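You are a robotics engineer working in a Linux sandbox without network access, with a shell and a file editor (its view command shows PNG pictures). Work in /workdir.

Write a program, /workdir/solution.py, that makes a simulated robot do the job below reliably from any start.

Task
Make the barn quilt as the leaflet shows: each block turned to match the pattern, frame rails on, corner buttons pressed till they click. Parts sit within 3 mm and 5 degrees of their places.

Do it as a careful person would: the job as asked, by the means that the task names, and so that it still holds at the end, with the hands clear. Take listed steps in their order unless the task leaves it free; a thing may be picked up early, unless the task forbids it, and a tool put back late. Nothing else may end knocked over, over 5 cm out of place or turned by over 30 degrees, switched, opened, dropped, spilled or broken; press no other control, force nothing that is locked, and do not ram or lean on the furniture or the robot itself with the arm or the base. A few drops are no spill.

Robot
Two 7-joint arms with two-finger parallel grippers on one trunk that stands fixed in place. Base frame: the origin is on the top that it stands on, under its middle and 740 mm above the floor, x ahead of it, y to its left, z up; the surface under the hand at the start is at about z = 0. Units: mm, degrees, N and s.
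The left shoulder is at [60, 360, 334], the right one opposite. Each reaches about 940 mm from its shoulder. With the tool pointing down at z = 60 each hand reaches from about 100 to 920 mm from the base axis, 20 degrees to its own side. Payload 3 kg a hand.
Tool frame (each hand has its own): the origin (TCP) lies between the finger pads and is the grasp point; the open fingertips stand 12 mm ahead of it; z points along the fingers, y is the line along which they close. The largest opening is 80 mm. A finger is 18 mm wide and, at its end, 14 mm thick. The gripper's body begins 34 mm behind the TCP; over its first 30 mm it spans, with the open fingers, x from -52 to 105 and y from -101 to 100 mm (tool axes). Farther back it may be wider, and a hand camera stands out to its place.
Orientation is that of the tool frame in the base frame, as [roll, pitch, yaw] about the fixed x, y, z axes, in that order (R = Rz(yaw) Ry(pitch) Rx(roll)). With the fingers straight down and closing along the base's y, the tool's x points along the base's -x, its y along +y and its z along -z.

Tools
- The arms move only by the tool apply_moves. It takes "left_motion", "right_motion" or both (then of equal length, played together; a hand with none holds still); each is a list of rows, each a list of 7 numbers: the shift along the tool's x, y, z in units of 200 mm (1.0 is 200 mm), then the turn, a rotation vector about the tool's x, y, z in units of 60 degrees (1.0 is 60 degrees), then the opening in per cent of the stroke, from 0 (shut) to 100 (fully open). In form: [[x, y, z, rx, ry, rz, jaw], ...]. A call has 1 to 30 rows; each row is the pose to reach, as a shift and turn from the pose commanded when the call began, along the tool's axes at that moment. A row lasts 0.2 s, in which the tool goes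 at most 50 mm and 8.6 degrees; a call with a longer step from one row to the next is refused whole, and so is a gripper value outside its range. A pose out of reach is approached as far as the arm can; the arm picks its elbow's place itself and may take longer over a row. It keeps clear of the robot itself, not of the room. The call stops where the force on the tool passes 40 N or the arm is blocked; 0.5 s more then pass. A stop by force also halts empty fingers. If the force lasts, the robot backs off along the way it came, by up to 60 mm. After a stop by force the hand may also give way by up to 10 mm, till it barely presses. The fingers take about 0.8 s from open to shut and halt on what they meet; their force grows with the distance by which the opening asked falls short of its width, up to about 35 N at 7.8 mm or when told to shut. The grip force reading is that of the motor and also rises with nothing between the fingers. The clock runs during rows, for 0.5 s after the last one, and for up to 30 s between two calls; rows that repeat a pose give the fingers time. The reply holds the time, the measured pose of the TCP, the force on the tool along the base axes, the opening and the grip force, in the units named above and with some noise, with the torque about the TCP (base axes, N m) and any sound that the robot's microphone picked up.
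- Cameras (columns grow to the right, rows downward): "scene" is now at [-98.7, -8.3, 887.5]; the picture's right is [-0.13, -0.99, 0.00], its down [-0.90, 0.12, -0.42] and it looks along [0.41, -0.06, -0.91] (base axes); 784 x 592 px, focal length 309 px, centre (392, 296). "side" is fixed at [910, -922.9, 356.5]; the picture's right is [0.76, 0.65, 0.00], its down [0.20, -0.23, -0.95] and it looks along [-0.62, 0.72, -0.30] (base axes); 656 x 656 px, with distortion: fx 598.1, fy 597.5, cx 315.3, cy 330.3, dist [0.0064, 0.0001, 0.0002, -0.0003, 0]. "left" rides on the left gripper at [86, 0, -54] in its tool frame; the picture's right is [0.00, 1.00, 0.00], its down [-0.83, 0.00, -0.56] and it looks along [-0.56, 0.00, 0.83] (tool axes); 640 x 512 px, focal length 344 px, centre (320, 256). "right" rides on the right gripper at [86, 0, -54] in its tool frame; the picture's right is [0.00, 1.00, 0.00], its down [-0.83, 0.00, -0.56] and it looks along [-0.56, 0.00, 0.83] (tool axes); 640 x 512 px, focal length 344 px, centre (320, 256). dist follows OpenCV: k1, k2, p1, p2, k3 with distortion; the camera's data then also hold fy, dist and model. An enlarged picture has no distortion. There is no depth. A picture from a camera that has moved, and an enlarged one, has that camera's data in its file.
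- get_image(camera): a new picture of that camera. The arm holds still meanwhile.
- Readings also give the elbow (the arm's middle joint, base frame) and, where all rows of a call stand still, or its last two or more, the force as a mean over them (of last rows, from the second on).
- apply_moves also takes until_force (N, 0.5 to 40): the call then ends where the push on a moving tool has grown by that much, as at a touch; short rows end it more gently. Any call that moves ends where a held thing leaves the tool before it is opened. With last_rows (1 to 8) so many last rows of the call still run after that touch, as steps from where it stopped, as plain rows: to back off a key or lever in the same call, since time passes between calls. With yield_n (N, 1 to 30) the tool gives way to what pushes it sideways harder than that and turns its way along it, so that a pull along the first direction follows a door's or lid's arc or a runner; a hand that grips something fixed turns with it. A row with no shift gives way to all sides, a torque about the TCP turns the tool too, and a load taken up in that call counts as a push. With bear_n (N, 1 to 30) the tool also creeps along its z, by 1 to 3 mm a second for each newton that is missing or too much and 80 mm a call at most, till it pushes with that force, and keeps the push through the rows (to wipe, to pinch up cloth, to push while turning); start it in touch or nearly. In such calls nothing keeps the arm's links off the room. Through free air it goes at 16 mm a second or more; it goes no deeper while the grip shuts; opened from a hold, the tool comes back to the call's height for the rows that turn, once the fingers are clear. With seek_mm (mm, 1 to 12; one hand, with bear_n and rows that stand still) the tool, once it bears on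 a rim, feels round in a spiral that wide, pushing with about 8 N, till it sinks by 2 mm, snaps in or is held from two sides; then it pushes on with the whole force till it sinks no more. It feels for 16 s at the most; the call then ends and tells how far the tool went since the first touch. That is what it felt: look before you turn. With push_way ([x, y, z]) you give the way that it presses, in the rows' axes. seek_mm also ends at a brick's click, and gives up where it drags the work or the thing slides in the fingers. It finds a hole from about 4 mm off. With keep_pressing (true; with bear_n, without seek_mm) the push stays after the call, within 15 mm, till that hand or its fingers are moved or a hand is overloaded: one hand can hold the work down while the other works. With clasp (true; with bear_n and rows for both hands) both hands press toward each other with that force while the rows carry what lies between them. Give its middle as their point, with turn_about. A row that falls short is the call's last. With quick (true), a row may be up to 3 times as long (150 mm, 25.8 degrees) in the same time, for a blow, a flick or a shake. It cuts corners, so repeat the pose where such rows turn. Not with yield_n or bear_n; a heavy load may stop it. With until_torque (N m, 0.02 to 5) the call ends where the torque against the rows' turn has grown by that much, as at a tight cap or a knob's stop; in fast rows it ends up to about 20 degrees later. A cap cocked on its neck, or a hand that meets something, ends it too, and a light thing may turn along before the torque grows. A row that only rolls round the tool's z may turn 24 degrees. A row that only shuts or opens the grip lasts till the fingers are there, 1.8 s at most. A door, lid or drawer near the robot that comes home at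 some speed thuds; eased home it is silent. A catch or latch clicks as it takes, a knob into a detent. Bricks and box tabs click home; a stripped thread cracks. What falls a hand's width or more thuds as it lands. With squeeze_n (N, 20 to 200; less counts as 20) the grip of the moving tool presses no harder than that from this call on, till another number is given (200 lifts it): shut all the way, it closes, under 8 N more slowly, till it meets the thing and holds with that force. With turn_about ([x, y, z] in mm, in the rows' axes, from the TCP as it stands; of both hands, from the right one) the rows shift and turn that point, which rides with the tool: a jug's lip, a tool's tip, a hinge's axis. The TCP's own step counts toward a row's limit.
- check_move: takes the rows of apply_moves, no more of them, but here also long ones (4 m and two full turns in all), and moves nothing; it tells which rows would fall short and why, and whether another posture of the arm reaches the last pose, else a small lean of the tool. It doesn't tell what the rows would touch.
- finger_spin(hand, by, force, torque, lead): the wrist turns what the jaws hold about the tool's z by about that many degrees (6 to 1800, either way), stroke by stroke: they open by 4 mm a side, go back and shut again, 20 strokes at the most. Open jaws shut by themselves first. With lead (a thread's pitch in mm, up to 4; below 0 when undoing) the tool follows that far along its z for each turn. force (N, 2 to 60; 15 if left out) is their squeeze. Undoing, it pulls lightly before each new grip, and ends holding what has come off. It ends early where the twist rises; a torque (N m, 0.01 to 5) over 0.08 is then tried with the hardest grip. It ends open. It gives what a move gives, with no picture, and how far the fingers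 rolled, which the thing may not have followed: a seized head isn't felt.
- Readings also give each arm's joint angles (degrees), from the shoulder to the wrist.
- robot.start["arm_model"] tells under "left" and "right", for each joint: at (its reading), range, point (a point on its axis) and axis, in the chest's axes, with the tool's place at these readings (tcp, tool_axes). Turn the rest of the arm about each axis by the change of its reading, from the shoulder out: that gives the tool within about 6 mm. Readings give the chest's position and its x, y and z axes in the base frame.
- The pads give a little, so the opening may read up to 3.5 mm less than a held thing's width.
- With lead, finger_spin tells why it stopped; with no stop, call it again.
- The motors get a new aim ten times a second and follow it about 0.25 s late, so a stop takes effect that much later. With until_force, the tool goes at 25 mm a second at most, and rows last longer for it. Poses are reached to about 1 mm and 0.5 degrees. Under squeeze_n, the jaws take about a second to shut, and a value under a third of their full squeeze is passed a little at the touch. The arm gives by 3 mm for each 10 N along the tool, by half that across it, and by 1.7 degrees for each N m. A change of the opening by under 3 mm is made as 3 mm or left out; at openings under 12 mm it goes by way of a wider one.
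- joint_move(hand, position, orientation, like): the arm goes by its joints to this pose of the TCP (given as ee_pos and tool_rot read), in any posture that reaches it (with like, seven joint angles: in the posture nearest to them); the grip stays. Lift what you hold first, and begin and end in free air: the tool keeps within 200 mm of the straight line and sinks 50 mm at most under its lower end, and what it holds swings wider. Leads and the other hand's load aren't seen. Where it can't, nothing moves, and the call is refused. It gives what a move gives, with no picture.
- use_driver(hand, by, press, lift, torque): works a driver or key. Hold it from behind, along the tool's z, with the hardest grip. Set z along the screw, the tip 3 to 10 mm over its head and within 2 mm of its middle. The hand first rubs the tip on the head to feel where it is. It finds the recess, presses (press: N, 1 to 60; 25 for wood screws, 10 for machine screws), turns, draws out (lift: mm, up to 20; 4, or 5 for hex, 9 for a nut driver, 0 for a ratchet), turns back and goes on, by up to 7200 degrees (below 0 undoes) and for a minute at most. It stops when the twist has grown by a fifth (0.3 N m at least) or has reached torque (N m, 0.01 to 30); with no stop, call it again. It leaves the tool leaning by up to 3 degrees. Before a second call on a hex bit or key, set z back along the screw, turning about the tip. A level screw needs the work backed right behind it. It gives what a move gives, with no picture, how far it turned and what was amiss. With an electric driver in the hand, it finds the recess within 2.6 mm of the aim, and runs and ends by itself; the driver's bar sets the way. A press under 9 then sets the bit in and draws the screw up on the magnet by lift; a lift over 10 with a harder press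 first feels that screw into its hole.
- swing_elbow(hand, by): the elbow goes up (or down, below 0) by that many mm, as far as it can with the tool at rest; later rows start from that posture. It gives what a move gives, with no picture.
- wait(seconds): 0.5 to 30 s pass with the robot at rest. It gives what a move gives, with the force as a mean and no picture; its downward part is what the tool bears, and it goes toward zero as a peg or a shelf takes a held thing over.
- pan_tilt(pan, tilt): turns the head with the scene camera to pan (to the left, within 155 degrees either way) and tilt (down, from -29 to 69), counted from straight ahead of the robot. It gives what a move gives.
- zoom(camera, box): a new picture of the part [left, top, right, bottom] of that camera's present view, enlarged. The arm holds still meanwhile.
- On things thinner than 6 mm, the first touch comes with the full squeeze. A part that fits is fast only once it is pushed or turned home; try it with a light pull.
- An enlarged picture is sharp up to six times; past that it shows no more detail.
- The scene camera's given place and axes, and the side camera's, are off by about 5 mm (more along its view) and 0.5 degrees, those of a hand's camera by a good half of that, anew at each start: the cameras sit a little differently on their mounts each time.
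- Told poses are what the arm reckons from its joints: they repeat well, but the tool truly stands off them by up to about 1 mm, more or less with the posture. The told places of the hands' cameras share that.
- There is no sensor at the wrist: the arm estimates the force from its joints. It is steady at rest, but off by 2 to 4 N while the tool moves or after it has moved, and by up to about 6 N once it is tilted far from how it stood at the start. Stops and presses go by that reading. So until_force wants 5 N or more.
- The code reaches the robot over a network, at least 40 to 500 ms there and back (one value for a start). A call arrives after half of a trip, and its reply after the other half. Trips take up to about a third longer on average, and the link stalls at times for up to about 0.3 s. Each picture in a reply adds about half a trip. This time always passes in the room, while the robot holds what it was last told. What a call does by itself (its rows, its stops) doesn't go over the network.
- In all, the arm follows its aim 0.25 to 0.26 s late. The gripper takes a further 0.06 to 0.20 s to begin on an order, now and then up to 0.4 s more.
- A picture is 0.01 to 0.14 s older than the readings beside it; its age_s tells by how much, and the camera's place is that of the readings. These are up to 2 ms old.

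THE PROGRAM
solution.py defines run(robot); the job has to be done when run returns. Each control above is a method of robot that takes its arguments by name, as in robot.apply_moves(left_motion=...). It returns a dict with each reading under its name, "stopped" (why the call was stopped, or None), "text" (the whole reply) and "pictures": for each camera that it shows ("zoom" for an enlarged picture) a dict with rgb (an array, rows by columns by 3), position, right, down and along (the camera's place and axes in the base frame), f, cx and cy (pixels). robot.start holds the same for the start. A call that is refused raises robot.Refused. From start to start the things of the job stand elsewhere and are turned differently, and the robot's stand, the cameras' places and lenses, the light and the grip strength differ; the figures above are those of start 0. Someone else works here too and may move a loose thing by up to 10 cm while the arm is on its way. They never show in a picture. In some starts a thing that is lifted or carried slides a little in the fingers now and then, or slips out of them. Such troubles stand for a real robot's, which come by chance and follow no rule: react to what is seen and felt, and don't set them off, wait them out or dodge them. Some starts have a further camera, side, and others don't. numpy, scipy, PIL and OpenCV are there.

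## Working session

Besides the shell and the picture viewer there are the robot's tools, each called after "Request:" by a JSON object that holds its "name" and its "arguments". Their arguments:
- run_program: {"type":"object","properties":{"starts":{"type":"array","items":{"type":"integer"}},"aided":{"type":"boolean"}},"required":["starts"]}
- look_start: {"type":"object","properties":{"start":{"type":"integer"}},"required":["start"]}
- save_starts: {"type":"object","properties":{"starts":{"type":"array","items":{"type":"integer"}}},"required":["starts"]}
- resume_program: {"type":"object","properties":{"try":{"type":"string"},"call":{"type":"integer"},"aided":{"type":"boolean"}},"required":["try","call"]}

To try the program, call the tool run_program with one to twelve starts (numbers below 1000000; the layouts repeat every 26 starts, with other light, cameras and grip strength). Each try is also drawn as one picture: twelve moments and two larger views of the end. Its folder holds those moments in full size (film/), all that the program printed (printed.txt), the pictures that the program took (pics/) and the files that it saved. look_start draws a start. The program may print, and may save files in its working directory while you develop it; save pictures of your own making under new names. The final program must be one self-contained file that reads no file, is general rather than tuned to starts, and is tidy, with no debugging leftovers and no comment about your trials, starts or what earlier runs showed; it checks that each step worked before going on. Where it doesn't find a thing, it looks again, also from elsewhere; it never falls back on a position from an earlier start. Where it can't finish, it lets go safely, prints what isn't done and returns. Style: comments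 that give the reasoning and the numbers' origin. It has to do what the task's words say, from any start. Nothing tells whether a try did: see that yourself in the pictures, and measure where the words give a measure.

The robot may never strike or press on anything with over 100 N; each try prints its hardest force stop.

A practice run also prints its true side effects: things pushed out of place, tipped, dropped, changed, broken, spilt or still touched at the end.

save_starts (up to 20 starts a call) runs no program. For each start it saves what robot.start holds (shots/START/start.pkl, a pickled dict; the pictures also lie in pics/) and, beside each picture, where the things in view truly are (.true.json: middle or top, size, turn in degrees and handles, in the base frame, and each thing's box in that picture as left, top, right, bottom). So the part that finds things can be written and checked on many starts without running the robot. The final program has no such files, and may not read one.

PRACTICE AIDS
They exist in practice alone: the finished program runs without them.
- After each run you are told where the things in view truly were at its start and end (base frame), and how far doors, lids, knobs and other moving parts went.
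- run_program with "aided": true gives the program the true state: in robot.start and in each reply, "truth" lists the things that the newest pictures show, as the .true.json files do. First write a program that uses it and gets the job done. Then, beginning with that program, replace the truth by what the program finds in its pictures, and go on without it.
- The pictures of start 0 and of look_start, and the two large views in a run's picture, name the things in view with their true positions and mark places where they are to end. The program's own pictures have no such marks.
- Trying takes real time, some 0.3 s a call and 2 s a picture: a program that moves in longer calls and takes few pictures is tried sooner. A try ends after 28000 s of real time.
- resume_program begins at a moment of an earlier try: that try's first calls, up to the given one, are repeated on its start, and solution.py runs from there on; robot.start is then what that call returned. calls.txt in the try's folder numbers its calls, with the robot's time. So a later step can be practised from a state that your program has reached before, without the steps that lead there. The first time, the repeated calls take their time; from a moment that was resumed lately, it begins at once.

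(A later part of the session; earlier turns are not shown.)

```bash
cd /workdir; sed -n 1,330p src/i_job.py
```

```text
# ------------------------------------------------------------------- getting about and looking

# Postures to wait in, a raised and a low one; the first joint is chosen for the table at hand.
FOLDS = np.array([(0, -18, 0, -75, 0, 57, 0), (0, -10, 0, -125, 0, 115, 0)], float)


class Scout:
    """Moves the empty hands and keeps the map.  One arm works at a time; the other is parked."""

    def __init__(self, robot):
        self.rig, self.map = Rig(robot), None
        self.parking = {}
        self.main = None      # the hand that builds

    def say(self, text):
        print(f"{self.rig.reading['time_s']:.0f} s: {text}")

    def motion(self, hand):
        """The arm's freedom with the other one parked, or as it stands if it has no parking yet."""
        other = self.parking.get(OTHER[hand], self.rig.posture(OTHER[hand]))
        return Motion(hand, self.map.room, other, self.rig.refused[hand])

    def rise(self, hand):
        """Bring a hand that is near the table up into free air."""
        rig = self.rig
        tool = rig.tool(hand)
        lowest = apply(tool, EMPTY_HAND)[:, 2].min()
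        if lowest < FREE_AIR + 10:
            lift = max(self.map.ground().top + 5 - lowest, 0)
            way = self.motion(hand).way_out(rig.posture(hand), tool, finger_points(rig.width(hand))[::2], lift)
            rig.move(hand, way[0] if way else [shift(z=lift) @ tool])
        if rig.openings[hand] > AJAR:
            rig.jaws(hand, AJAR)

    def travel(self, hand, q):
        rig = self.rig
        if apart(hand, rig.posture(hand), q) > 8:
            self.park(OTHER[hand])
            self.rise(hand)
            route = self.motion(hand).route(rig.posture(hand), q)
            if route is None:
                rig.refused[hand].append(tool_at(hand, q))
                raise Setback(f"there is no way for the {hand} arm")
            rig.swing(hand, route)

    def park(self, hand):
        if apart(hand, self.rig.posture(hand), self.parking[hand]) > 80:
            self.rise(hand)
            route = self.motion(hand).route(self.rig.posture(hand), self.parking[hand])
            if route is None:
                raise Setback(f"there is no way for the {hand} arm")
            self.rig.swing(hand, route)

    def choose_parking(self, hand):
        """Park where the arm neither hides the table from the head camera nor stands over it."""
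        rig, room = self.rig, self.map.room
        spots = apply(room.table, lattice(np.linspace(-0.7, 0.6, 12), np.linspace(-0.8, 0.8, 20), [0]) * [*room.half, 0])
        rays = room.eye + np.linspace(0.1, 1, 20)[:, None] * (spots - room.eye)[:, None]
        columns = spots[:, None] + lattice([0], [0], (300, 400, 500, 600))

        def cost(q):
            balls = ball_centres(link_frames(hand, q))
            return ((ball_gaps(rays, balls, BALL_RADIUS).min(1) < 0).mean() + abs(q[0] - rig.posture(hand)[0]) / 3000
                    + (ball_gaps(columns, balls, BALL_RADIUS).min(1) < 100).mean())

        options = np.array([fold + [azimuth, *[0] * 6] for fold in FOLDS for azimuth in range(-150, 151, 25)])
        options = options[self.motion(hand).in_free_air(options).min(1) > 25]
        for q in sorted(options, key=cost):
            route = self.motion(hand).route(rig.posture(hand), q)
            if route:
                rig.swing(hand, route)
                self.parking[hand] = q
                return
        self.parking[hand] = rig.posture(hand)

    def hand_view(self, hand):
        view = self.rig.look(hand)
        self.map.hide_fixtures(view)
        return view

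    def look(self, hand):
        """Update the map from a hand camera; gives the things that it showed."""
        view = self.hand_view(hand)
        fit = self.map.track_board(view)
        return self.map.observe(view, SIGHT) + [self.map.board] * bool(fit)

    def views_round(self, hand, point, distance, tilts):
        """Views of a point from three sides, as far apart as may be; none if it is out of reach."""
        stands = self.motion(hand).viewpoints(point, distance, tilts)[:16]
        trio = max(itertools.combinations(stands, 3), default=(), key=lambda trio: sum(
            min(abs(wrap(a[1] - b[1])), 100) ** 0.5 for a, b in itertools.combinations(trio, 2)))
        views = []
        for q, _ in sorted(trio, key=lambda stand: stand[0][6]):
            self.travel(hand, q)
            views.append(self.hand_view(hand))
        return views

    def calibrate(self, hand):
        """Find a hand camera's true mount from views of the board, if the hand gets there."""
        camera, board = self.rig.cameras[hand], self.map.board
        views = [] if camera.calibrated else self.views_round(hand, board.T[:3, 3] + [0, 0, STUD_TOP], 215, (10, 30))
        if views and not calibrate(camera, views, board, self.map.area_near(board.T[:3, 3], 130)):
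            self.map.stale = True
            raise Setback(f"the {hand} camera did not find the board")

    def head_views(self):
        """The whole table from the head, then six enlarged pieces of it, with the arms parked."""
        room = self.map.room
        for hand in SHOULDERS:
            self.park(hand)
        whole = self.rig.look("scene")
        middles = apply(room.table, lattice((-0.4, 0.35), (-0.57, 0, 0.57), [0]) * [*room.half, 0])
        views = [whole] + [self.rig.zoom(whole, middle, 290) for middle in middles]
        for view in views:
            self.map.hide_fixtures(view)
        return views

    def prepare(self):
        """Clear the view, map the table and calibrate the cameras against the board."""
        rig = self.rig
        if self.map is None:
            self.map = Map(Room(rig.look("scene")))
        for hand in SHOULDERS:
            if hand not in self.parking:      # the hands may start beside the top of the leaflet
                rig.move(hand, [shift(z=max(LEAFLET_TOP + 110 - rig.tool(hand)[2, 3], 1)) @ rig.tool(hand)], opening=AJAR)
                self.choose_parking(hand)
        room, board = self.map.room, self.map.board
        x, y = room.table[:2, 3]
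        rig.call(rig.robot.pan_tilt, pan=float(np.degrees(np.arctan2(y, x + 100))), tilt=66)
        views = self.head_views()
        self.map.survey(views)
        from_head = board.T
        main = min(SHOULDERS, key=lambda hand: gap(shift(*SHOULDERS[hand]), from_head))
        self.calibrate(main)
        # The head camera's error, mostly under 15 mm, is much the same all over the table.
        from_hand = board.T
        if gap(from_hand, from_head) > 15:      # or else the board was moved meanwhile
            views = self.head_views()
            self.map.survey(views)
            from_head, board.T = board.T, from_hand
        if gap(from_hand, from_head) < 45:
            error = from_hand[:3, 3] - from_head[:3, 3]
            rig.cameras["scene"].mount[:3, 3] += error @ views[0].told[:3, :3]
            room.table, room.leaflet = shift(*error) @ room.table, shift(*error) @ room.leaflet
        self.map.survey(views)
        self.main = main

    def hands_for(self, point):
        """The hands in the order in which to send them to a point; the builder has a head start."""
        return sorted(SHOULDERS, key=lambda hand: np.linalg.norm(point[:2] - SHOULDERS[hand]) - 200 * (hand == self.main))

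    def find_near(self, kind, point):
        """Look closely for a part that is not on the map, however it lies; tells whether one is there."""
        point = np.r_[point[:2], 15]
        for hand in self.hands_for(point):
            self.calibrate(hand)
            views = self.views_round(hand, point, STRAY_SIGHT, (-8, 10, 30))      # slanting views tell heights best
            if views:
                for view in views:
                    self.map.track_board(view)
                T = self.map.seat_taken(views, kind)
                if T is None:
                    T = find_stray([self.map.news(view, kind) for view in views], kind, self.map.area_near(point, 150), self.map.ground())
                print("stray", kind.name, T is not None and (T[:3, 3], lean_of(T), yaw_of(T)))
                if T is not None:
                    self.map.add_found(Part(kind, T, STRAY_SIGHT / views[0].focal))
                for view in views:
                    self.map.observe(view, SIGHT)
                return T is not None
        return False

    def search(self, kind):
        """Look until every part of a kind is accounted for: from the head, then with a hand at
        whatever has its colours and wherever the head can't see."""
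        views = self.head_views()
        self.map.survey(views)
        for spot in self.map.odd_spots(views[1:], kind)[:4]:
            if self.map.lacks(kind):
                self.find_near(kind, spot)
        for _ in range(12):
            spot = self.map.blind_spot(self.map.board.T[:3, 3])
            if spot is None or not self.map.lacks(kind):
                break
            self.map.give_up_on(spot)
            for hand in self.hands_for(spot):
                stands = [q for q, _ in self.motion(hand).viewpoints(spot, 260)[:8]]
                if stands:
                    self.travel(hand, min(stands, key=lambda q: effort(q, self.rig.posture(hand))))
                    self.look(hand)
                    break


# --------------------------------------------------------------------- taking and setting down

OVER_QUILT = QUILT_TOP + 3      # the last look at a held part has its underside this high


class Handler(Scout):
    """Takes things and sets them down, and checks each stage of that."""

    def __init__(self, robot):
        super().__init__(robot)
        self.holding = None      # the plan whose thing the fingers have closed on
        self.in_doubt = None     # the part that has left the map and is not yet known to be down
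        self.blocked = None      # a place that would not take its part

    def take(self, make_plan):
        """Go to the thing of a plan, measure it from near by and grip it.  make_plan gives the
        best plan for what is known at the time.  Gives the plan that was followed, or None."""
        rig, plan = self.rig, make_plan()
        if plan is None:
            return None
        hand = plan.hand
        self.calibrate(hand)
        for _ in range(3):
            self.travel(hand, plan.entry)
            self.look(hand)
            plan = make_plan()
            if plan is None:
                return None
            if apart(hand, plan.entry, rig.posture(hand)) < 25:
                break
        else:
            self.travel(hand, plan.entry)
        thing, before = plan.thing, plan.thing.T
        rig.jaws(hand, plan.opening)
        rig.move(hand, [shift(z=HOVER) @ before @ plan.grasp])
        # Someone may have moved it meanwhile, so it is measured once more just before the grip.
        there = thing in self.look(hand) or thing in self.map.parts and thing.blur < CLOSE_UP
        if not there or gap(thing.T, before) > 10 or angle_between(thing.T, before) > 8:
            raise Setback("the thing is not where it was")
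        grip = thing.T @ plan.grasp
        if self.map.ground([thing]).headroom(grip, hand_points(plan.opening - 3)) < -1:
            raise Setback("there is no room for the fingers")
        rig.confirm(hand, [grip] + plan.way)
        if gap(rig.tool(hand), grip) > 1.5:
            rig.move(hand, [shift(z=HOVER) @ grip])
        if thing in self.map.parts:
            self.map.parts.remove(thing)
            self.in_doubt = thing
        if rig.feel(hand, grip, 8, 4.0):
            rig.refused[hand].append(grip)
            raise Setback("the fingers met something on the way down")
        self.holding = plan
        rig.jaws(hand, 0)
        self.check_grip()
        return plan

    def gripping(self):
        """The pads give, so the opening may read up to 3.5 mm under the width of what is held."""
        return -4 < self.rig.width(self.holding.hand) - self.holding.width < 2

    def check_grip(self):
        if not self.gripping():
            raise Setback("the fingers don't hold what they should")

    def held_pose(self):
        return self.rig.tool(self.holding.hand) @ inverse(self.holding.grasp)

    def measure_held(self):
        """Correct the grasp to what the hand camera shows; gives the board's fit in the same
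        picture, or None.  The pads fix a part across them; between them it can slide and pitch."""
        plan = self.holding
        kind, view, guess = plan.thing.kind, self.rig.look(plan.hand), self.held_pose()
        self.check_grip()
        at_pads = np.eye(6)      # takes a step of the part to the step that the pads feel
        at_pads[:3, 3:] = np.cross(np.eye(3), plan.grasp[:3, 3]).T
        at_pads = np.kron(np.eye(2), turn(2, -heading(plan.grasp))[:3, :3]) @ at_pads
        fit, slid = (Fit([view], guess, kind.pieces, at_pads.T @ prior @ at_pads, spans) for prior, spans in (
            (doubt([1, 1, 0.7], [0.5, 0.3, 0.5]), (2.5, 1.5)), (doubt([4, 1, 4], [0.7, 4, 0.7]), (9, 4, 1.5))))
        print("held counts", fit.count, slid.count, fit.visible, step_of(inverse(fit.T) @ slid.T) * [1, 1, 1, 57, 57, 57])
        if slid.count > 1.15 * fit.count + 2:      # stray edges must not pass for a slide
            fit = slid
        if fit.share > 0.3:      # else it has no outline against its background, and touch must tell
            plan.grasp = inverse(fit.T) @ self.rig.tool(plan.hand)
        view.hide(apply(self.held_pose(), kind.corners * [1.06, 1.06, 1]))
        self.map.hide_fixtures(view)
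        return self.map.track_board(view)

    def let_go(self, height):
        """Open by 5 mm a side, which the neighbours leave room for, and go up by so much."""
        plan = self.holding
        if self.in_doubt:
            self.in_doubt.T = self.held_pose()
        self.rig.jaws(plan.hand, min(max(self.rig.width(plan.hand), plan.width - 1) + 11, STROKE))
        self.holding = None
        self.rig.move(plan.hand, [shift(z=height) @ self.rig.tool(plan.hand)])

    def way_to(self, goal):
        """A new way for the held part from where it is, or None."""
        plan, hand = self.holding, self.holding.hand
        found = carry_way(self.motion(hand), self.map.ground(), self.rig.posture(hand),
                          Part(plan.thing.kind, self.held_pose()), plan.width, plan.grasp, goal)
        return found and found[0]

    def carry(self, way):
        """Follow a way up to where it goes straight down."""
        last = min(k for k, T in enumerate(way) if gap(T, way[-1]) < 0.5 and angle_between(T, way[-1]) < 0.5)
        self.rig.move(self.holding.hand, way[:last + 1], stride=20)
        self.check_grip()

    def set_aside(self, goal, way):
        rig, plan = self.rig, self.holding
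        part = plan.thing
        self.carry(way)
        if not part.toppled():
            self.measure_held()
        end = goal @ plan.grasp
        end = shift(z=release_lift(self.map.ground(), end, plan.width)) @ end
        rig.move(plan.hand, [shift(z=OVER_QUILT) @ end])
        rig.feel(plan.hand, end, 8, 2.5)
        self.check_grip()
        self.let_go(HOVER)
        if not part.astray():      # else it has yet to fall onto its face, and is looked for
            self.map.add_found(Part(part.kind, part.T, np.inf))
            self.in_doubt = None
        self.say(f"the {plan.hand} hand has set a {part.kind.name} aside")

    def put_down(self):
        """Bring a part that can't go where it was meant to onto the bare table, or else lower it
        where it is."""
        rig, plan = self.rig, self.holding
        part = Part(plan.thing.kind, self.held_pose())
        goals = [(plan.thing.T, 3, None)] + self.map.free_spots(part, self.main, ())
        for goal, _, _ in sorted(goals, key=lambda goal: goal[1])[:30] * (not plan.abandoned):
            way = self.way_to(goal)
            if way:
                plan.abandoned = True
```

```bash
cd /workdir; sed -n 330,640p src/i_job.py
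```

```text
                plan.abandoned = True
                return self.set_aside(goal, way)
        rig.feel(plan.hand, shift(z=-part.corners()[:, 2].min()) @ rig.tool(plan.hand), 7, 2.5)
        self.let_go(HOVER)

    def line_up(self):
        """Bring the held part over its place, seen in the same picture as the part itself, so
        that the errors of arm and camera cancel.  Gives the tool's pose for letting go."""
        rig, plan, board = self.rig, self.holding, self.map.board
        hand, kind, goal, height = plan.hand, plan.thing.kind, plan.goal, 0.0
        on_board = inverse(board.T) @ kind.nearest_turn(board.T @ plan.place.on_board, goal)
        for _ in range(7):
            fit = self.measure_held()
            before, goal, height = goal, board.T @ on_board, fit.T[2, 3] if fit else height
            if gap(goal, before) > 12 or angle_between(goal, before) > 6:      # the board was moved
                way = self.way_to(goal)
                if way is None:
                    raise Setback("the place has gone out of reach")
                self.carry(way)
                continue
            above = shift(z=height + OVER_QUILT - BOARD_TOP) @ goal
            miss = np.abs(apply(self.held_pose(), kind.corners) - apply(above, kind.corners)).max(0)
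            print("miss", miss, "grasp", plan.grasp[:3, 3], fit and (fit.share, fit.T[:3, 3], yaw_of(fit.T)))
            touched = miss.max() > 0.5 and rig.feel(hand, above @ plan.grasp, 8, 4.0)
            if touched:      # the part hangs lower than it seemed to
                plan.grasp = shift(z=np.clip(self.held_pose()[2, 3] - QUILT_TOP, 0, 8)) @ plan.grasp
                rig.move(hand, [shift(z=6) @ rig.tool(hand)])
            elif miss[2] < 4 and miss[:2].max() < 1.5:
                return shift(z=height + release_lift(self.map.ground(), goal @ plan.grasp, plan.width)) @ goal @ plan.grasp
        raise Setback(f"the {kind.name} does not line up with its place")

    def entered(self, end):
        """Friction may stop a part on the chamfer of its stud or pin; let go, it slides on."""
        self.check_grip()
        below = QUILT_TOP - 3.5 if self.holding.thing.kind.round else STUD_TOP
        return self.held_pose()[2, 3] < below or self.rig.tool(self.holding.hand)[2, 3] < end[2, 3] + 2

    def lower_in(self):
        """Lower the held part into its place; where it catches on a rim, look again, then feel for it."""
        rig, hand = self.rig, self.holding.hand
        for by_feel in (False, True, True):
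            end = self.line_up()
            above = rig.tool(hand)
            rig.feel(hand, end, 7, 1.5)
            print("down", self.held_pose()[2, 3], (end @ inverse(self.holding.grasp))[2, 3], rig.reading[hand + "_contact_force"])
            if by_feel and not self.entered(end):
                rig.seek(hand)
                print("seek", rig.reading["text"][-300:])
                rig.move(hand, [shift(z=release_lift(self.map.ground(), rig.tool(hand), self.holding.width)) @ rig.tool(hand)])
            if self.entered(end):
                return
            rig.move(hand, [above])
        self.blocked = self.holding.place
        raise Setback(f"the {self.holding.thing.kind.name} does not go into its place")

    def press_home(self, hand, place):
        """Press with shut fingers on the part below them, ever harder until it is down or, if it
        is a button, clicks.  Their height tells whether it sits, and a picture which way round."""
        rig, kind, tips = self.rig, place.kind, finger_points(0)
        rig.jaws(hand, 0)
        start, seated = rig.tool(hand), BOARD_TOP + kind.height
        for force in (15, 25, 36) if kind.round else (9, 20, 20, 20):      # a cocked part goes down in jerks
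            rig.feel(hand, shift(z=seated - 3 - 0.4 * force - apply(start, tips)[:, 2].min()) @ start, force, 1.2)
            height, clicked = apply(rig.tool(hand), tips)[:, 2].min() - seated, rig.heard_click()
            print("press", force, height, rig.reading[hand + "_contact_force"], clicked)
            down = abs(height) < (3 if clicked else 1.5)
            if down and (clicked or not kind.round):
                break
        rig.move(hand, [start])
        self.rise(hand)
        view, place.filled = self.hand_view(hand), down
        self.map.track_board(view)
        share = colour_share(view, kind, self.map.board.T @ place.on_board, kind.top_colours)
        print("share", share)
        if not down or share < 0.75:
            place.filled = False
            raise Setback(f"the {kind.name} does not sit in its place")
        self.in_doubt = None
        self.say(f"a {kind.name} is in place")

    def fill(self):
        """Put the held part into its place."""
        plan = self.holding
        plan.place.pressed_again = False
        self.carry(plan.way)
        self.lower_in()
        top = self.held_pose()[2, 3] + plan.thing.kind.height
        self.let_go(top + 6 - apply(self.rig.tool(plan.hand), finger_points(0))[:, 2].min())
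        self.press_home(plan.hand, plan.place)

    def press_in(self, hand, part):
        """A part that has dropped into a place only needs pressing; tells whether that was tried."""
        place = self.map.board.place_under(part)
        if place is None or place.pressed_again:
            return False
        motion, fingers, top = self.motion(hand), finger_points(AJAR)[::2], part.corners()[:, 2].max()
        starts = np.array([grasp_pose(*part.T[:2, 3], top + 8, yaw, tilt) for tilt in (0, 15, 30) for yaw in range(0, 360, 20)])
        postures, costs = motion.solve(shift(z=BOARD_TOP + part.kind.height - top - 8) @ starts, fingers)
        for k in np.argsort(costs, kind="stable")[:min(8, np.isfinite(costs).sum())]:
            entry = motion.way_out(postures[k], starts[k], fingers)
            if entry:
                self.travel(hand, entry[1])
                self.map.parts.remove(part)
                self.in_doubt, place.pressed_again = part, True
                self.rig.move(hand, [shift(z=HOVER) @ starts[k]])
                if self.rig.feel(hand, starts[k], 8, 4.0):
                    raise Setback("the fingers met something on the way down")
                self.press_home(hand, place)
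                return True
        return False

    def free_hands(self):
        if self.holding and self.in_doubt and self.gripping():
            self.put_down()
        if self.holding:
            self.let_go(HOVER)
        for hand in SHOULDERS:
            self.rise(hand)

    def recover(self):
        """After a setback: free the hands, and bring the map up to date before anything else moves."""
        self.free_hands()
        if self.in_doubt:
            part = self.in_doubt
            found = self.find_near(part.kind, part.T[:3, 3])
            self.in_doubt = None
            if not found:
                self.search(part.kind)
        if self.blocked:      # a part that was lost may lie in it
            point, self.blocked = (self.map.board.T @ self.blocked.on_board)[:3, 3], None
            for kind in filter(self.map.lacks, STEPS):
                self.find_near(kind, point)
        if self.map.stale:
            self.map.survey(self.head_views())


# ----------------------------------------------------------------------------------- the job

PATIENCE = 20      # steps in a row without a part placed; clearing the board's way takes up to 8


class Job(Handler):
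    """Decides what to do next."""

    def __init__(self, robot):
        super().__init__(robot)
        self.board_goal = []      # where the board is to be slid, once that has been chosen
        self.idle = 0             # the steps since a part was last placed

    def plan(self, hand, parts, goals, aside):
        parts = [part for part in parts if part in self.map.parts]
        if not parts or not goals:
            return None
        ground = self.map.ground(parts if aside else ())
        # Setting a part aside to grip it anew is better than straining; if that didn't help, anything goes.
        worst = 2.5 if self.idle < 2 else np.inf
        return plan_transfer(self.motion(hand), ground, parts, goals, aside, self.rig.posture(hand), worst)

    def place_one(self, hand, kind):
        board = self.map.board
        plan = self.take(lambda: self.plan(hand, self.map.loose(kind), [
            (board.T @ place.on_board @ T, 0, place) for place in board.open_places(kind) for T in kind.turns], False))
        if plan:
            self.fill()
        return bool(plan)

    def move_aside(self, hand, part, shunned=()):
        plan = self.take(lambda: self.plan(hand, [part], self.map.free_spots(part, self.main, shunned), True))
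        if plan:
            self.set_aside(plan.goal, plan.way)
        return bool(plan)

    def sweep(self, goal):
        """What the board covers on its way to a goal, with 8 mm to spare, and the parts in it."""
        swept = apply(np.array([self.map.board.T, goal]), SLAB * 1.08).reshape(-1, 3)
        return swept, [part for part in self.map.parts if overlap(part.corners(), swept) > 0]

    def board_goals(self):
        """Poses of the board with every place in reach, those that mean the least work first."""
        board, motion, options = self.map.board, self.motion(self.main), []
        for x, y, spin in lattice(*[np.arange(-180, 181, 15)] * 2, (0, 12, -12, 24, -24, 40, -40)):
            goal = shift(x, y) @ board.T @ turn(2, spin)
            if 300 < motion.polar(goal)[0] < 500:
                swept, in_way = self.sweep(goal)
                if self.map.room.clearance(swept).min() > 0:
                    options.append((np.hypot(x, y) + abs(spin) + 150 * len(in_way), len(options), goal))
        for _, _, goal in sorted(options):
            # The places have to stay in reach if the slide ends a few mm off its goal.
            if all(serves(motion, shift(*off) @ goal, board.places) for off in lattice((-3, 3), (-3, 3))):
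                yield goal

    def make_room(self):
        """If some places are out of the arm's reach, take a step toward sliding the bare board
        to where none is: set aside a part in its way, or slide it.  Tells whether it did."""
        board = self.map.board
        if board.seated() or serves(self.motion(self.main), board.T, board.places):
            return False
        stuck = []
        for goal in itertools.islice(itertools.chain(self.board_goal, self.board_goals()), 25):
            self.board_goal = [goal]
            swept, in_way = self.sweep(goal)
            if not in_way:
                if self.slide_board(goal):
                    return True
            elif not any(part in stuck for part in in_way):
                if any(self.move_aside(self.main, part, [swept]) for part in in_way):
                    return True
                stuck += in_way
        return False

    def slide_board(self, goal):
        hand, board = self.main, self.map.board
        plan = self.take(lambda: plan_slide(self.motion(hand), self.map.ground(), board, goal))
        if plan:
            self.map.stale = True
            self.rig.move(hand, plan.way, stride=15)
            board.T = levelled(self.held_pose())
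            self.let_go(HOVER)
            self.rise(hand)
            self.map.stale, self.board_goal = board not in self.look(hand), []
            self.say("the board is slid into easy reach")
        return bool(plan)

    def clear_beside(self, part):
        """Set aside the nearest neighbour of a part that can be moved; tells whether one could."""
        others = [other for kind in STEPS for other in self.map.loose(kind) if other is not part and gap(other.T, part.T) < 130]
        return any(self.move_aside(hand, other) for other in sorted(others, key=lambda other: gap(other.T, part.T))
                   for hand in self.hands_for(other.T[:3, 3]))

    def step(self, kind):
        """One step toward the next place of a kind, by the simplest means that has a plan."""
        for stray in self.map.strays():
            hands = self.hands_for(stray.T[:3, 3])
            if any(means(hand, stray) for means in (self.press_in, self.move_aside) for hand in hands) or self.clear_beside(stray):
                return
        if self.make_room():
            return
        if not self.map.loose(kind):
            self.search(kind)
            if not self.map.loose(kind):
                raise Setback(f"no {kind.name} is to be seen that lies free")
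        for hand in (self.main, OTHER[self.main]):
            if self.place_one(hand, kind) or any(self.move_aside(hand, part) for part in self.map.loose(kind)):
                return
        if not any(self.clear_beside(part) for part in self.map.loose(kind)):
            self.map.stale = True
            for refused in self.rig.refused.values():      # what was in the way may be gone by now
                refused.clear()
            raise Setback(f"no {kind.name} can be reached")

    def inspect(self):
        """With the arms parked, see from the head that every place shows its colours.  A part
        that doesn't is looked at from near by, like one that fell."""
        for hand in SHOULDERS:
            self.park(hand)
        board = self.map.board
        view = self.rig.zoom(self.rig.look("scene"), board.T[:3, 3], 170)
        T = Fit([view], board.T, board.pieces(view), doubt([4, 4, 1], [0.2, 0.2, 1])).T
        shares = [colour_share(view, place.kind, T @ place.on_board, place.kind.top_colours) for place in board.places]
        print("inspect", np.round(shares, 2).tolist())
        for place, share in zip(board.places, shares):
            if share < 0.6:
                place.filled, self.in_doubt = False, Part(place.kind, board.T @ place.on_board)
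                raise Setback(f"a {place.kind.name} does not look right")

    def to_do(self):
        """The kinds of the parts that are not in place, in the leaflet's order."""
        return [place.kind for place in (self.map.board if self.map else Board(np.eye(4))).open_places()]

    def build(self):
        """Tells whether the quilt was finished."""
        fewest = len(self.to_do())
        while self.idle < PATIENCE:
            try:
                if self.main is None:
                    self.prepare()
                self.recover()
                if not self.to_do():
                    self.inspect()
                    return True
                self.step(self.to_do()[0])
            except Setback as setback:
                self.say(setback)
            self.idle = 0 if len(self.to_do()) < fewest else self.idle + 1
            fewest = min(fewest, len(self.to_do()))
        return False

    def withdraw(self):
        """Put down what is held and park the arms."""
        for _ in range(4 * bool(self.parking)):
            try:
                self.free_hands()
                for hand in self.parking:
                    self.park(hand)
                return
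            except Setback as setback:
                self.say(setback)


def run(robot):
    job = Job(robot)
    if job.build():
        job.say("the quilt is finished")
    else:
        job.withdraw()
        to_do = job.to_do()
        job.say("not done: " + (", ".join(f"{to_do.count(kind)} x {kind.name}" for kind in STEPS if kind in to_do) or "the last check"))
```

```bash
cd /workdir; cat dev/build.sh dev/par.sh; cat dev/z_debug.py; bash dev/build.sh; time bash dev/par.sh 3 0 2 26 2>&1 | tail -12
```

```text
cd /workdir; cat src/[a-z]_*.py > solution.py; [ "$1" = final ] || cat dev/z_debug.py >> solution.py; python -c "import ast;ast.parse(open('solution.py').read())"; wc -l solution.py
cd /workdir; echo "$@" | tr ' ' '\n' | xargs -P2 -I{} python dev/sim.py {} 2>&1 | cut -c1-330


# ---- development only: record every call
import pickle as _pickle, traceback as _tb, time as _time
class _Rec:
    def __init__(s, robot):
        s._r = robot; s.Refused = robot.Refused; s.start = robot.start; s.log = [('start', {}, s._strip(robot.start))]
    def _strip(s, r):
        r = dict(r); r['pictures'] = {k: {a: b for a, b in dict(p).items() if a != 'rgb'} for k, p in (r.get('pictures') or {}).items()}; return r
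    def __getattr__(s, name):
        def f(**kw):
            try: r = getattr(s._r, name)(**kw)
            except s.Refused as e:
                s.log.append((name, kw, str(e))); print('REFUSED', name, str(e)[:200]); raise
            s.log.append((name, kw, s._strip(r))); return r
        return f
_say = Scout.say
def _dump(job, text):
    _say(job, text)
    if isinstance(text, Setback) and job.map:
        rig = job.rig; robot, rig.robot = rig.robot, None; reading, rig.reading = rig.reading, robot._strip(rig.reading)
        open(f'snap{len(robot.log) - 1}.pkl', 'wb').write(_pickle.dumps(_plain(job)))
        rig.robot, rig.reading = robot, reading
def _plain(o):
    if isinstance(o, Kind): return ('KIND', o.name)
    if isinstance(o, (Scout, Rig, Map, Room, Board, Place, Part, Plan, Camera)): return ('OBJ', type(o).__name__, id(o), {k: _plain(v) for k, v in o.__dict__.items()})
    if isinstance(o, dict): return {k: _plain(v) for k, v in o.items()}
    if isinstance(o, list): return [_plain(v) for v in o]
    return o
Scout.say = _dump
_run = run
def run(robot):
    np.set_printoptions(suppress=True, precision=1, linewidth=200, legacy='1.25')
    rec = _Rec(robot); t0 = _time.time(); out = open('log.txt', 'w')
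    import builtins
    def _print(*a):
        builtins.print(f'[{len(rec.log) - 1}]', *a, file=out, flush=True)
    globals()['print'] = _print
    try: _run(rec)
    except Exception: _tb.print_exc(file=out); builtins.print(_tb.format_exc()[-400:])
    finally:
        _pickle.dump(rec.log, open('calls.pkl', 'wb')); builtins.print('real', round(_time.time() - t0), 'cpu', round(_time.process_time())); out.close()
2370 solution.py
3 OK t=629 cpu=53 e=1.2   SLIDE, Rb, Rf 
0 OK t=641 cpu=58 e=1.7   SLIDE, Rb, Rb, Rr 
2 OK t=584 cpu=47 e=0.4   SLIDE 
26 OK t=652 cpu=58 e=1.3   SLIDE, Rb, Rb, Rr 
real	1m57.900s
user	3m29.363s
sys	0m4.333s
```

```bash
cd /workdir; (nohup bash dev/par.sh $(seq 1 25) > /tmp/fake_all.txt 2>&1; TROUBLE=1 nohup bash dev/par.sh $(seq 0 25) > /tmp/fake_trouble.txt 2>&1) > /dev/null 2>&1 &
sleep 1; grep -n "solution" dev/sim.py | head
```

```text
(no output)
```

Request:
{"name": "run_program", "arguments": {"starts": [26,27,28,29,32,36,39,40], "aided": true}}

```text
start 26: the program ran to its end; ended at 855 s after 534 calls; force stops 0; side effects: none; picture: runs/014_start26/film.png
truly, at the start (base frame, mm): quilt backing board middle [338.0, -248.0, 14.0], turned -35.0 degrees; yellow block middle [171.0, -59.0, 10.0], turned -43.0 degrees; blue striped block middle [154.0, -164.0, 10.0], turned 79.0 degrees; blue striped block middle [98.0, 26.0, 10.0], turned -53.0 degrees; blue striped block middle [227.0, 41.0, 10.0], turned 130.0 degrees; blue striped block middle [35.0, -182.0, 10.0], turned -131.0 degrees; red triangle block middle [186.0, 136.0, 10.0], turned 135.0 degrees; red triangle block middle [92.0, -100.0, 10.0], turned -58.0 degrees; red triangle block middle [253.0, -95.0, 10.0], turned -133.0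 degrees; red triangle block middle [311.0, -40.0, 10.0], turned 36.0 degrees; green frame rail middle [456.0, -373.0, 10.0], turned 47.0 degrees; green frame rail middle [481.0, -415.0, 10.0], turned 48.0 degrees; green frame rail middle [520.0, -467.0, 10.0], turned 39.0 degrees; green frame rail middle [585.0, -511.0, 10.0], turned 67.0 degrees; white corner button middle [525.0, -229.0, 16.0], turned -39.0 degrees; white corner button middle [577.0, -311.0, 16.0], turned -40.0 degrees
truly, at the end (base frame, mm): quilt backing board middle [366.0, -233.0, 14.0], turned -35.0 degrees; yellow block middle [366.0, -233.0, 22.0], turned -35.0 degrees; blue striped block middle [406.0, -261.0, 22.0], turned 55.0 degrees; blue striped block middle [337.0, -274.0, 22.0], turned -35.0 degrees; blue striped block middle [394.0, -192.0, 22.0], turned 145.0 degrees; blue striped block middle [325.0, -204.0, 22.0], turned -125.0 degrees; red triangle block middle [377.0, -302.0, 22.0], turned 54.0 degrees; red triangle block middle [296.0, -245.0, 22.0], turned -35.0 degrees; red triangle block middle [353.0, -163.0, 22.0], turned -125.0 degrees; red triangle block middle [435.0, -221.0, 22.0], turned 145.0 degrees; green frame rail middle [294.0, -182.0, 22.0], turned 55.0 degrees; green frame rail middle [315.0, -304.0, 22.0], turned -35.0 degrees; green frame rail middle [437.0, -283.0, 22.0], turned 55.0 degrees; green frame rail middle [416.0, -161.0, 22.0], turned 145.0 degrees; white corner button middle [487.0, -212.0, 28.0], turned -45.0 degrees; white corner button middle [387.0, -354.0, 28.0], turned -46.0 degrees
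real 3542 cpu 47

start 27: the program ran to its end; ended at 876 s after 596 calls; force stops 0; side effects: none; picture: runs/014_start27/film.png
truly, at the start (base frame, mm): quilt backing board middle [367.0, -204.0, 14.0], turned -39.0 degrees; yellow block middle [158.0, -43.0, 10.0], turned -42.0 degrees; blue striped block middle [147.0, -183.0, 10.0], turned 83.0 degrees; blue striped block middle [119.0, 42.0, 10.0], turned -47.0 degrees; blue striped block middle [211.0, 21.0, 10.0], turned 131.0 degrees; blue striped block middle [30.0, -187.0, 10.0], turned -134.0 degrees; red triangle block middle [168.0, 98.0, 10.0], turned 141.0 degrees; red triangle block middle [79.0, -96.0, 10.0], turned -63.0 degrees; red triangle block middle [212.0, -132.0, 10.0], turned -147.0 degrees; red triangle block middle [260.0, -49.0, 10.0], turned 28.0 degrees; green frame rail middle [379.0, -422.0, 10.0], turned 62.0 degrees; green frame rail middle [486.0, -407.0, 10.0], turned 46.0 degrees; green frame rail middle [488.0, -470.0, 10.0], turned 50.0 degrees; green frame rail middle [556.0, -545.0, 10.0], turned 35.0 degrees; white corner button middle [491.0, -285.0, 16.0], turned -34.0 degrees; white corner button middle [600.0, -252.0, 16.0], turned -36.0 degrees
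truly, at the end (base frame, mm): quilt backing board middle [366.0, -205.0, 14.0], turned -39.0 degrees; yellow block middle [366.0, -205.0, 22.0], turned 141.0 degrees; blue striped block middle [398.0, -166.0, 22.0], turned 141.0 degrees; blue striped block middle [335.0, -244.0, 22.0], turned -39.0 degrees; blue striped block middle [405.0, -236.0, 22.0], turned 51.0 degrees; blue striped block middle [327.0, -173.0, 22.0], turned -129.0 degrees; red triangle block middle [436.0, -198.0, 22.0], turned 141.0 degrees; red triangle block middle [296.0, -212.0, 22.0], turned -39.0 degrees; red triangle block middle [374.0, -275.0, 22.0], turned 51.0 degrees; red triangle block middle [359.0, -134.0, 22.0], turned -129.0 degrees; green frame rail middle [434.0, -260.0, 22.0], turned 51.0 degrees; green frame rail middle [311.0, -273.0, 22.0], turned -39.0 degrees; green frame rail middle [298.0, -150.0, 22.0], turned -129.0 degrees; green frame rail middle [421.0, -137.0, 22.0], turned 141.0 degrees; white corner button middle [489.0, -192.0, 28.0], turned -11.0 degrees; white corner button middle [353.0, -82.0, 28.0], turned -15.0 degrees
real 3730 cpu 54

start 28: the program ran to its end; ended at 886 s after 558 calls; force stops 1, the hardest at 40 N; side effects: none; picture: runs/014_start28/film.png
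truly, at the start (base frame, mm): quilt backing board middle [246.0, -206.0, 14.0], turned -70.0 degrees; yellow block middle [303.0, 64.0, 10.0], turned -78.0 degrees; blue striped block middle [143.0, -30.0, 10.0], turned -7.0 degrees; blue striped block middle [285.0, 153.0, 10.0], turned -109.0 degrees; blue striped block middle [438.0, 59.0, 10.0], turned 119.0 degrees; blue striped block middle [120.0, 74.0, 10.0], turned 154.0 degrees; red triangle block middle [370.0, 146.0, 10.0], turned 114.0 degrees; red triangle block middle [208.0, 44.0, 10.0], turned -90.0 degrees; red triangle block middle [245.0, -31.0, 10.0], turned 163.0 degrees; red triangle block middle [337.0, -13.0, 10.0], turned -22.0 degrees; green frame rail middle [263.0, -374.0, 10.0], turned 7.0 degrees; green frame rail middle [257.0, -437.0, 10.0], turned 3.0 degrees; green frame rail middle [238.0, -498.0, 10.0], turned 4.0 degrees; green frame rail middle [248.0, -571.0, 10.0], turned 2.0 degrees; white corner button middle [417.0, -359.0, 16.0], turned -88.0 degrees; white corner button middle [436.0, -434.0, 16.0], turned -109.0 degrees
truly, at the end (base frame, mm): quilt backing board middle [335.0, -175.0, 14.0], turned -82.0 degrees; yellow block middle [335.0, -175.0, 22.0], turned 98.0 degrees; blue striped block middle [343.0, -225.0, 22.0], turned 8.0 degrees; blue striped block middle [328.0, -126.0, 22.0], turned -171.0 degrees; blue striped block middle [286.0, -182.0, 22.0], turned -81.0 degrees; blue striped block middle [385.0, -168.0, 22.0], turned 98.0 degrees; red triangle block middle [293.0, -232.0, 22.0], turned 8.0 degrees; red triangle block middle [279.0, -133.0, 22.0], turned -82.0 degrees; red triangle block middle [378.0, -118.0, 22.0], turned -172.0 degrees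; red triangle block middle [392.0, -217.0, 22.0], turned 98.0 degrees; green frame rail middle [348.0, -262.0, 22.0], turned 8.0 degrees; green frame rail middle [249.0, -188.0, 22.0], turned 98.0 degrees; green frame rail middle [422.0, -162.0, 22.0], turned 99.0 degrees; green frame rail middle [323.0, -88.0, 22.0], turned 8.0 degrees; white corner button middle [435.0, -249.0, 28.0], turned -80.0 degrees; white corner button middle [409.0, -76.0, 28.0], turned -67.0 degrees
real 3544 cpu 43

start 29: the program ran to its end; ended at 848 s after 665 calls; force stops 0; side effects: none; picture: runs/014_start29/film.png
truly, at the start (base frame, mm): quilt backing board middle [249.0, -124.0, 14.0], turned -94.0 degrees; yellow block middle [296.0, 146.0, 10.0], turned -97.0 degrees; blue striped block middle [212.0, 84.0, 10.0], turned 11.0 degrees; blue striped block middle [304.0, 279.0, 10.0], turned -122.0 degrees; blue striped block middle [425.0, 160.0, 10.0], turned 59.0 degrees; blue striped block middle [124.0, 247.0, 10.0], turned -149.0 degrees; red triangle block middle [513.0, 216.0, 10.0], turned 124.0 degrees; red triangle block middle [90.0, 142.0, 10.0], turned -80.0 degrees; red triangle block middle [294.0, 64.0, 10.0], turned 179.0 degrees; red triangle block middle [426.0, 35.0, 10.0], turned 5.0 degrees; green frame rail middle [226.0, -281.0, 10.0], turned 3.0 degrees; green frame rail middle [253.0, -337.0, 10.0], turned -5.0 degrees; green frame rail middle [226.0, -388.0, 10.0], turned 1.0 degrees; green frame rail middle [172.0, -460.0, 10.0], turned 15.0 degrees; white corner button middle [337.0, -288.0, 16.0], turned -71.0 degrees; white corner button middle [431.0, -319.0, 16.0], turned -76.0 degrees
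truly, at the end (base frame, mm): quilt backing board middle [264.0, -94.0, 14.0], turned -94.0 degrees; yellow block middle [264.0, -94.0, 22.0], turned -94.0 degrees; blue striped block middle [313.0, -98.0, 22.0], turned 85.0 degrees; blue striped block middle [214.0, -90.0, 22.0], turned -94.0 degrees; blue striped block middle [268.0, -44.0, 22.0], turned 175.0 degrees; blue striped block middle [260.0, -144.0, 22.0], turned -4.0 degrees; red triangle block middle [218.0, -40.0, 22.0], turned -94.0 degrees; red triangle block middle [210.0, -140.0, 22.0], turned -4.0 degrees; red triangle block middle [317.0, -48.0, 22.0], turned 176.0 degrees; red triangle block middle [310.0, -148.0, 22.0], turned 86.0 degrees; green frame rail middle [257.0, -181.0, 22.0], turned -4.0 degrees; green frame rail middle [270.0, -7.0, 22.0], turned -4.0 degrees; green frame rail middle [351.0, -101.0, 22.0], turned 86.0 degrees; green frame rail middle [177.0, -88.0, 22.0], turned 85.0 degrees; white corner button middle [344.0, -188.0, 28.0], turned -100.0 degrees; white corner button middle [183.0, 0.0, 28.0], turned -49.0 degrees
real 3665 cpu 67

start 32: the program ran to its end; ended at 872 s after 667 calls; force stops 1, the hardest at 40 N; side effects: none; picture: runs/014_start32/film.png
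truly, at the start (base frame, mm): quilt backing board middle [256.0, -210.0, 14.0], turned -88.0 degrees; yellow block middle [288.0, 48.0, 10.0], turned -80.0 degrees; blue striped block middle [120.0, -40.0, 10.0], turned 17.0 degrees; blue striped block middle [307.0, 158.0, 10.0], turned -105.0 degrees; blue striped block middle [386.0, 54.0, 10.0], turned 112.0 degrees; blue striped block middle [182.0, 179.0, 10.0], turned -175.0 degrees; red triangle block middle [391.0, 174.0, 10.0], turned 117.0 degrees; red triangle block middle [178.0, 80.0, 10.0], turned -86.0 degrees; red triangle block middle [292.0, -28.0, 10.0], turned 177.0 degrees; red triangle block middle [392.0, -42.0, 10.0], turned -27.0 degrees; green frame rail middle [224.0, -360.0, 10.0], turned -1.0 degrees; green frame rail middle [195.0, -435.0, 10.0], turned -4.0 degrees; green frame rail middle [256.0, -484.0, 10.0], turned -3.0 degrees; green frame rail middle [243.0, -562.0, 10.0], turned 2.0 degrees; white corner button middle [419.0, -394.0, 16.0], turned -70.0 degrees; white corner button middle [371.0, -344.0, 16.0], turned -73.0 degrees
truly, at the end (base frame, mm): quilt backing board middle [331.0, -180.0, 14.0], turned -76.0 degrees; yellow block middle [331.0, -180.0, 22.0], turned -76.0 degrees; blue striped block middle [282.0, -192.0, 22.0], turned -76.0 degrees; blue striped block middle [343.0, -229.0, 22.0], turned 14.0 degrees; blue striped block middle [379.0, -169.0, 22.0], turned 104.0 degrees; blue striped block middle [319.0, -132.0, 22.0], turned -166.0 degrees; red triangle block middle [294.0, -241.0, 22.0], turned 14.0 degrees; red triangle block middle [391.0, -217.0, 22.0], turned 104.0 degrees; red triangle block middle [368.0, -120.0, 22.0], turned -166.0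 degrees; red triangle block middle [270.0, -144.0, 22.0], turned -76.0 degrees; green frame rail middle [288.0, -579.0, 20.0], turned -1.0 degrees; green frame rail middle [181.0, -539.0, 10.0], turned -65.0 degrees; green frame rail middle [310.0, -95.0, 22.0], turned 14.0 degrees; green frame rail middle [352.0, -265.0, 22.0], turned 14.0 degrees; white corner button middle [419.0, -394.0, 16.0], turned -70.0 degrees; white corner button middle [371.0, -344.0, 16.0], turned -73.0 degrees
real 3494 cpu 85

start 36: the program ran to its end; ended at 827 s after 567 calls; force stops 1, the hardest at 40 N; side effects: none; picture: runs/014_start36/film.png
truly, at the start (base frame, mm): quilt backing board middle [240.0, -201.0, 14.0], turned -79.0 degrees; yellow block middle [293.0, 57.0, 10.0], turned -85.0 degrees; blue striped block middle [203.0, -26.0, 10.0], turned -15.0 degrees; blue striped block middle [288.0, 134.0, 10.0], turned -88.0 degrees; blue striped block middle [401.0, 60.0, 10.0], turned 100.0 degrees; blue striped block middle [203.0, 156.0, 10.0], turned -170.0 degrees; red triangle block middle [481.0, 148.0, 10.0], turned 55.0 degrees; red triangle block middle [140.0, 63.0, 10.0], turned -110.0 degrees; red triangle block middle [290.0, -31.0, 10.0], turned 161.0 degrees; red triangle block middle [409.0, -111.0, 10.0], turned -29.0 degrees; green frame rail middle [264.0, -374.0, 10.0], turned 0.0 degrees; green frame rail middle [190.0, -426.0, 10.0], turned 10.0 degrees; green frame rail middle [239.0, -496.0, 10.0], turned 3.0 degrees; green frame rail middle [221.0, -583.0, 10.0], turned -21.0 degrees; white corner button middle [302.0, -431.0, 16.0], turned -56.0 degrees; white corner button middle [421.0, -362.0, 16.0],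 turned -65.0 degrees
truly, at the end (base frame, mm): quilt backing board middle [240.0, -81.0, 14.0], turned -91.0 degrees; yellow block middle [240.0, -81.0, 22.0], turned -91.0 degrees; blue striped block middle [239.0, -131.0, 22.0], turned -1.0 degrees; blue striped block middle [190.0, -80.0, 22.0], turned -91.0 degrees; blue striped block middle [289.0, -81.0, 22.0], turned 89.0 degrees; blue striped block middle [240.0, -31.0, 22.0], turned 179.0 degrees; red triangle block middle [189.0, -130.0, 22.0], turned -1.0 degrees; red triangle block middle [190.0, -30.0, 22.0], turned -91.0 degrees; red triangle block middle [290.0, -32.0, 22.0], turned 179.0 degrees; red triangle block middle [289.0, -132.0, 22.0], turned 89.0 degrees; green frame rail middle [239.0, -168.0, 22.0], turned -1.0 degrees; green frame rail middle [152.0, -80.0, 22.0], turned 89.0 degrees; green frame rail middle [327.0, -82.0, 22.0], turned 89.0 degrees; green frame rail middle [241.0, 6.0, 22.0], turned -1.0 degrees; white corner button middle [151.0, -167.0, 28.0], turned 6.0 degrees; white corner button middle [328.0, 5.0, 28.0], turned -5.0 degrees
real 3513 cpu 43

start 39: the program ran to its end; ended at 462 s after 332 calls; force stops 0; side effects: none; picture: runs/014_start39/film.png
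truly, at the start (base frame, mm): quilt backing board middle [303.0, -254.0, 14.0], turned -48.0 degrees; yellow block middle [194.0, -32.0, 10.0], turned -45.0 degrees; blue striped block middle [137.0, -177.0, 10.0], turned 58.0 degrees; blue striped block middle [106.0, 29.0, 10.0], turned -66.0 degrees; blue striped block middle [240.0, 20.0, 10.0], turned 127.0 degrees; blue striped block middle [-4.0, -123.0, 10.0], turned -139.0 degrees; red triangle block middle [208.0, 100.0, 10.0], turned 155.0 degrees; red triangle block middle [74.0, -88.0, 10.0], turned -39.0 degrees; red triangle block middle [234.0, -94.0, 10.0], turned -126.0 degrees; red triangle block middle [360.0, -32.0, 10.0], turned 7.0 degrees; green frame rail middle [433.0, -353.0, 10.0], turned 30.0 degrees; green frame rail middle [434.0, -449.0, 10.0], turned 46.0 degrees; green frame rail middle [540.0, -443.0, 10.0], turned 50.0 degrees; green frame rail middle [490.0, -560.0, 10.0], turned 45.0 degrees; white corner button middle [447.0, -190.0, 16.0], turned -52.0 degrees; white corner button middle [576.0, -270.0, 16.0], turned -20.0 degrees
truly, at the end (base frame, mm): quilt backing board middle [362.0, -224.0, 14.0], turned -48.0 degrees; yellow block middle [362.0, -225.0, 22.0], turned -48.0 degrees; blue striped block middle [395.0, -262.0, 22.0], turned 42.0 degrees; blue striped block middle [329.0, -187.0, 22.0], turned -138.0 degrees; blue striped block middle [399.0, -191.0, 22.0], turned 132.0 degrees; blue striped block middle [-3.0, -122.0, 10.0], turned -139.0 degrees; red triangle block middle [208.0, 100.0, 10.0], turned 155.0 degrees; red triangle block middle [74.0, -88.0, 10.0], turned -39.0 degrees; red triangle block middle [234.0, -94.0, 10.0], turned -126.0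 degrees; red triangle block middle [360.0, -32.0, 10.0], turned 7.0 degrees; green frame rail middle [433.0, -353.0, 10.0], turned 30.0 degrees; green frame rail middle [434.0, -449.0, 10.0], turned 46.0 degrees; green frame rail middle [540.0, -443.0, 10.0], turned 50.0 degrees; green frame rail middle [490.0, -560.0, 10.0], turned 45.0 degrees; white corner button middle [635.0, -350.0, 16.0], turned -52.0 degrees; white corner button middle [576.0, -270.0, 16.0], turned -20.0 degrees
real 1797 cpu 85

start 40: the program ran to its end; ended at 730 s after 531 calls; force stops 0; side effects: none; picture: runs/014_start40/film.png
truly, at the start (base frame, mm): quilt backing board middle [365.0, -203.0, 14.0], turned -51.0 degrees; yellow block middle [178.0, -32.0, 10.0], turned -26.0 degrees; blue striped block middle [202.0, -288.0, 10.0], turned 18.0 degrees; blue striped block middle [83.0, 51.0, 10.0], turned -69.0 degrees; blue striped block middle [246.0, 49.0, 10.0], turned 128.0 degrees; blue striped block middle [-25.0, -114.0, 10.0], turned -121.0 degrees; red triangle block middle [158.0, 108.0, 10.0], turned 150.0 degrees; red triangle block middle [133.0, -135.0, 10.0], turned -44.0 degrees; red triangle block middle [250.0, -96.0, 10.0], turned -127.0 degrees; red triangle block middle [286.0, -30.0, 10.0], turned 43.0 degrees; green frame rail middle [460.0, -358.0, 10.0], turned 44.0 degrees; green frame rail middle [494.0, -408.0, 10.0], turned 39.0 degrees; green frame rail middle [483.0, -497.0, 10.0], turned 38.0 degrees; green frame rail middle [566.0, -501.0, 10.0], turned 43.0 degrees; white corner button middle [548.0, -241.0, 16.0], turned -24.0 degrees; white corner button middle [638.0, -246.0, 16.0], turned -20.0 degrees
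truly, at the end (base frame, mm): quilt backing board middle [365.0, -202.0, 14.0], turned -51.0 degrees; yellow block middle [365.0, -202.0, 22.0], turned -51.0 degrees; blue striped block middle [333.0, -163.0, 22.0], turned -141.0 degrees; blue striped block middle [326.0, -234.0, 22.0], turned -51.0 degrees; blue striped block middle [403.0, -171.0, 22.0], turned 129.0 degrees; blue striped block middle [396.0, -241.0, 22.0], turned 39.0 degrees; red triangle block middle [358.0, -273.0, 22.0], turned 39.0 degrees; red triangle block middle [295.0, -195.0, 22.0], turned -51.0 degrees; red triangle block middle [372.0, -132.0, 22.0], turned -141.0 degrees; red triangle block middle [435.0, -209.0, 22.0], turned 129.0 degrees; green frame rail middle [420.0, -270.0, 22.0], turned 39.0 degrees; green frame rail middle [310.0, -134.0, 22.0], turned 39.0 degrees; green frame rail middle [433.0, -147.0, 22.0], turned 129.0 degrees; green frame rail middle [297.0, -257.0, 22.0], turned -51.0 degrees; white corner button middle [352.0, -325.0, 28.0], turned 14.0 degrees; white corner button middle [242.0, -190.0, 28.0], turned 80.0 degrees
real 3109 cpu 53
```

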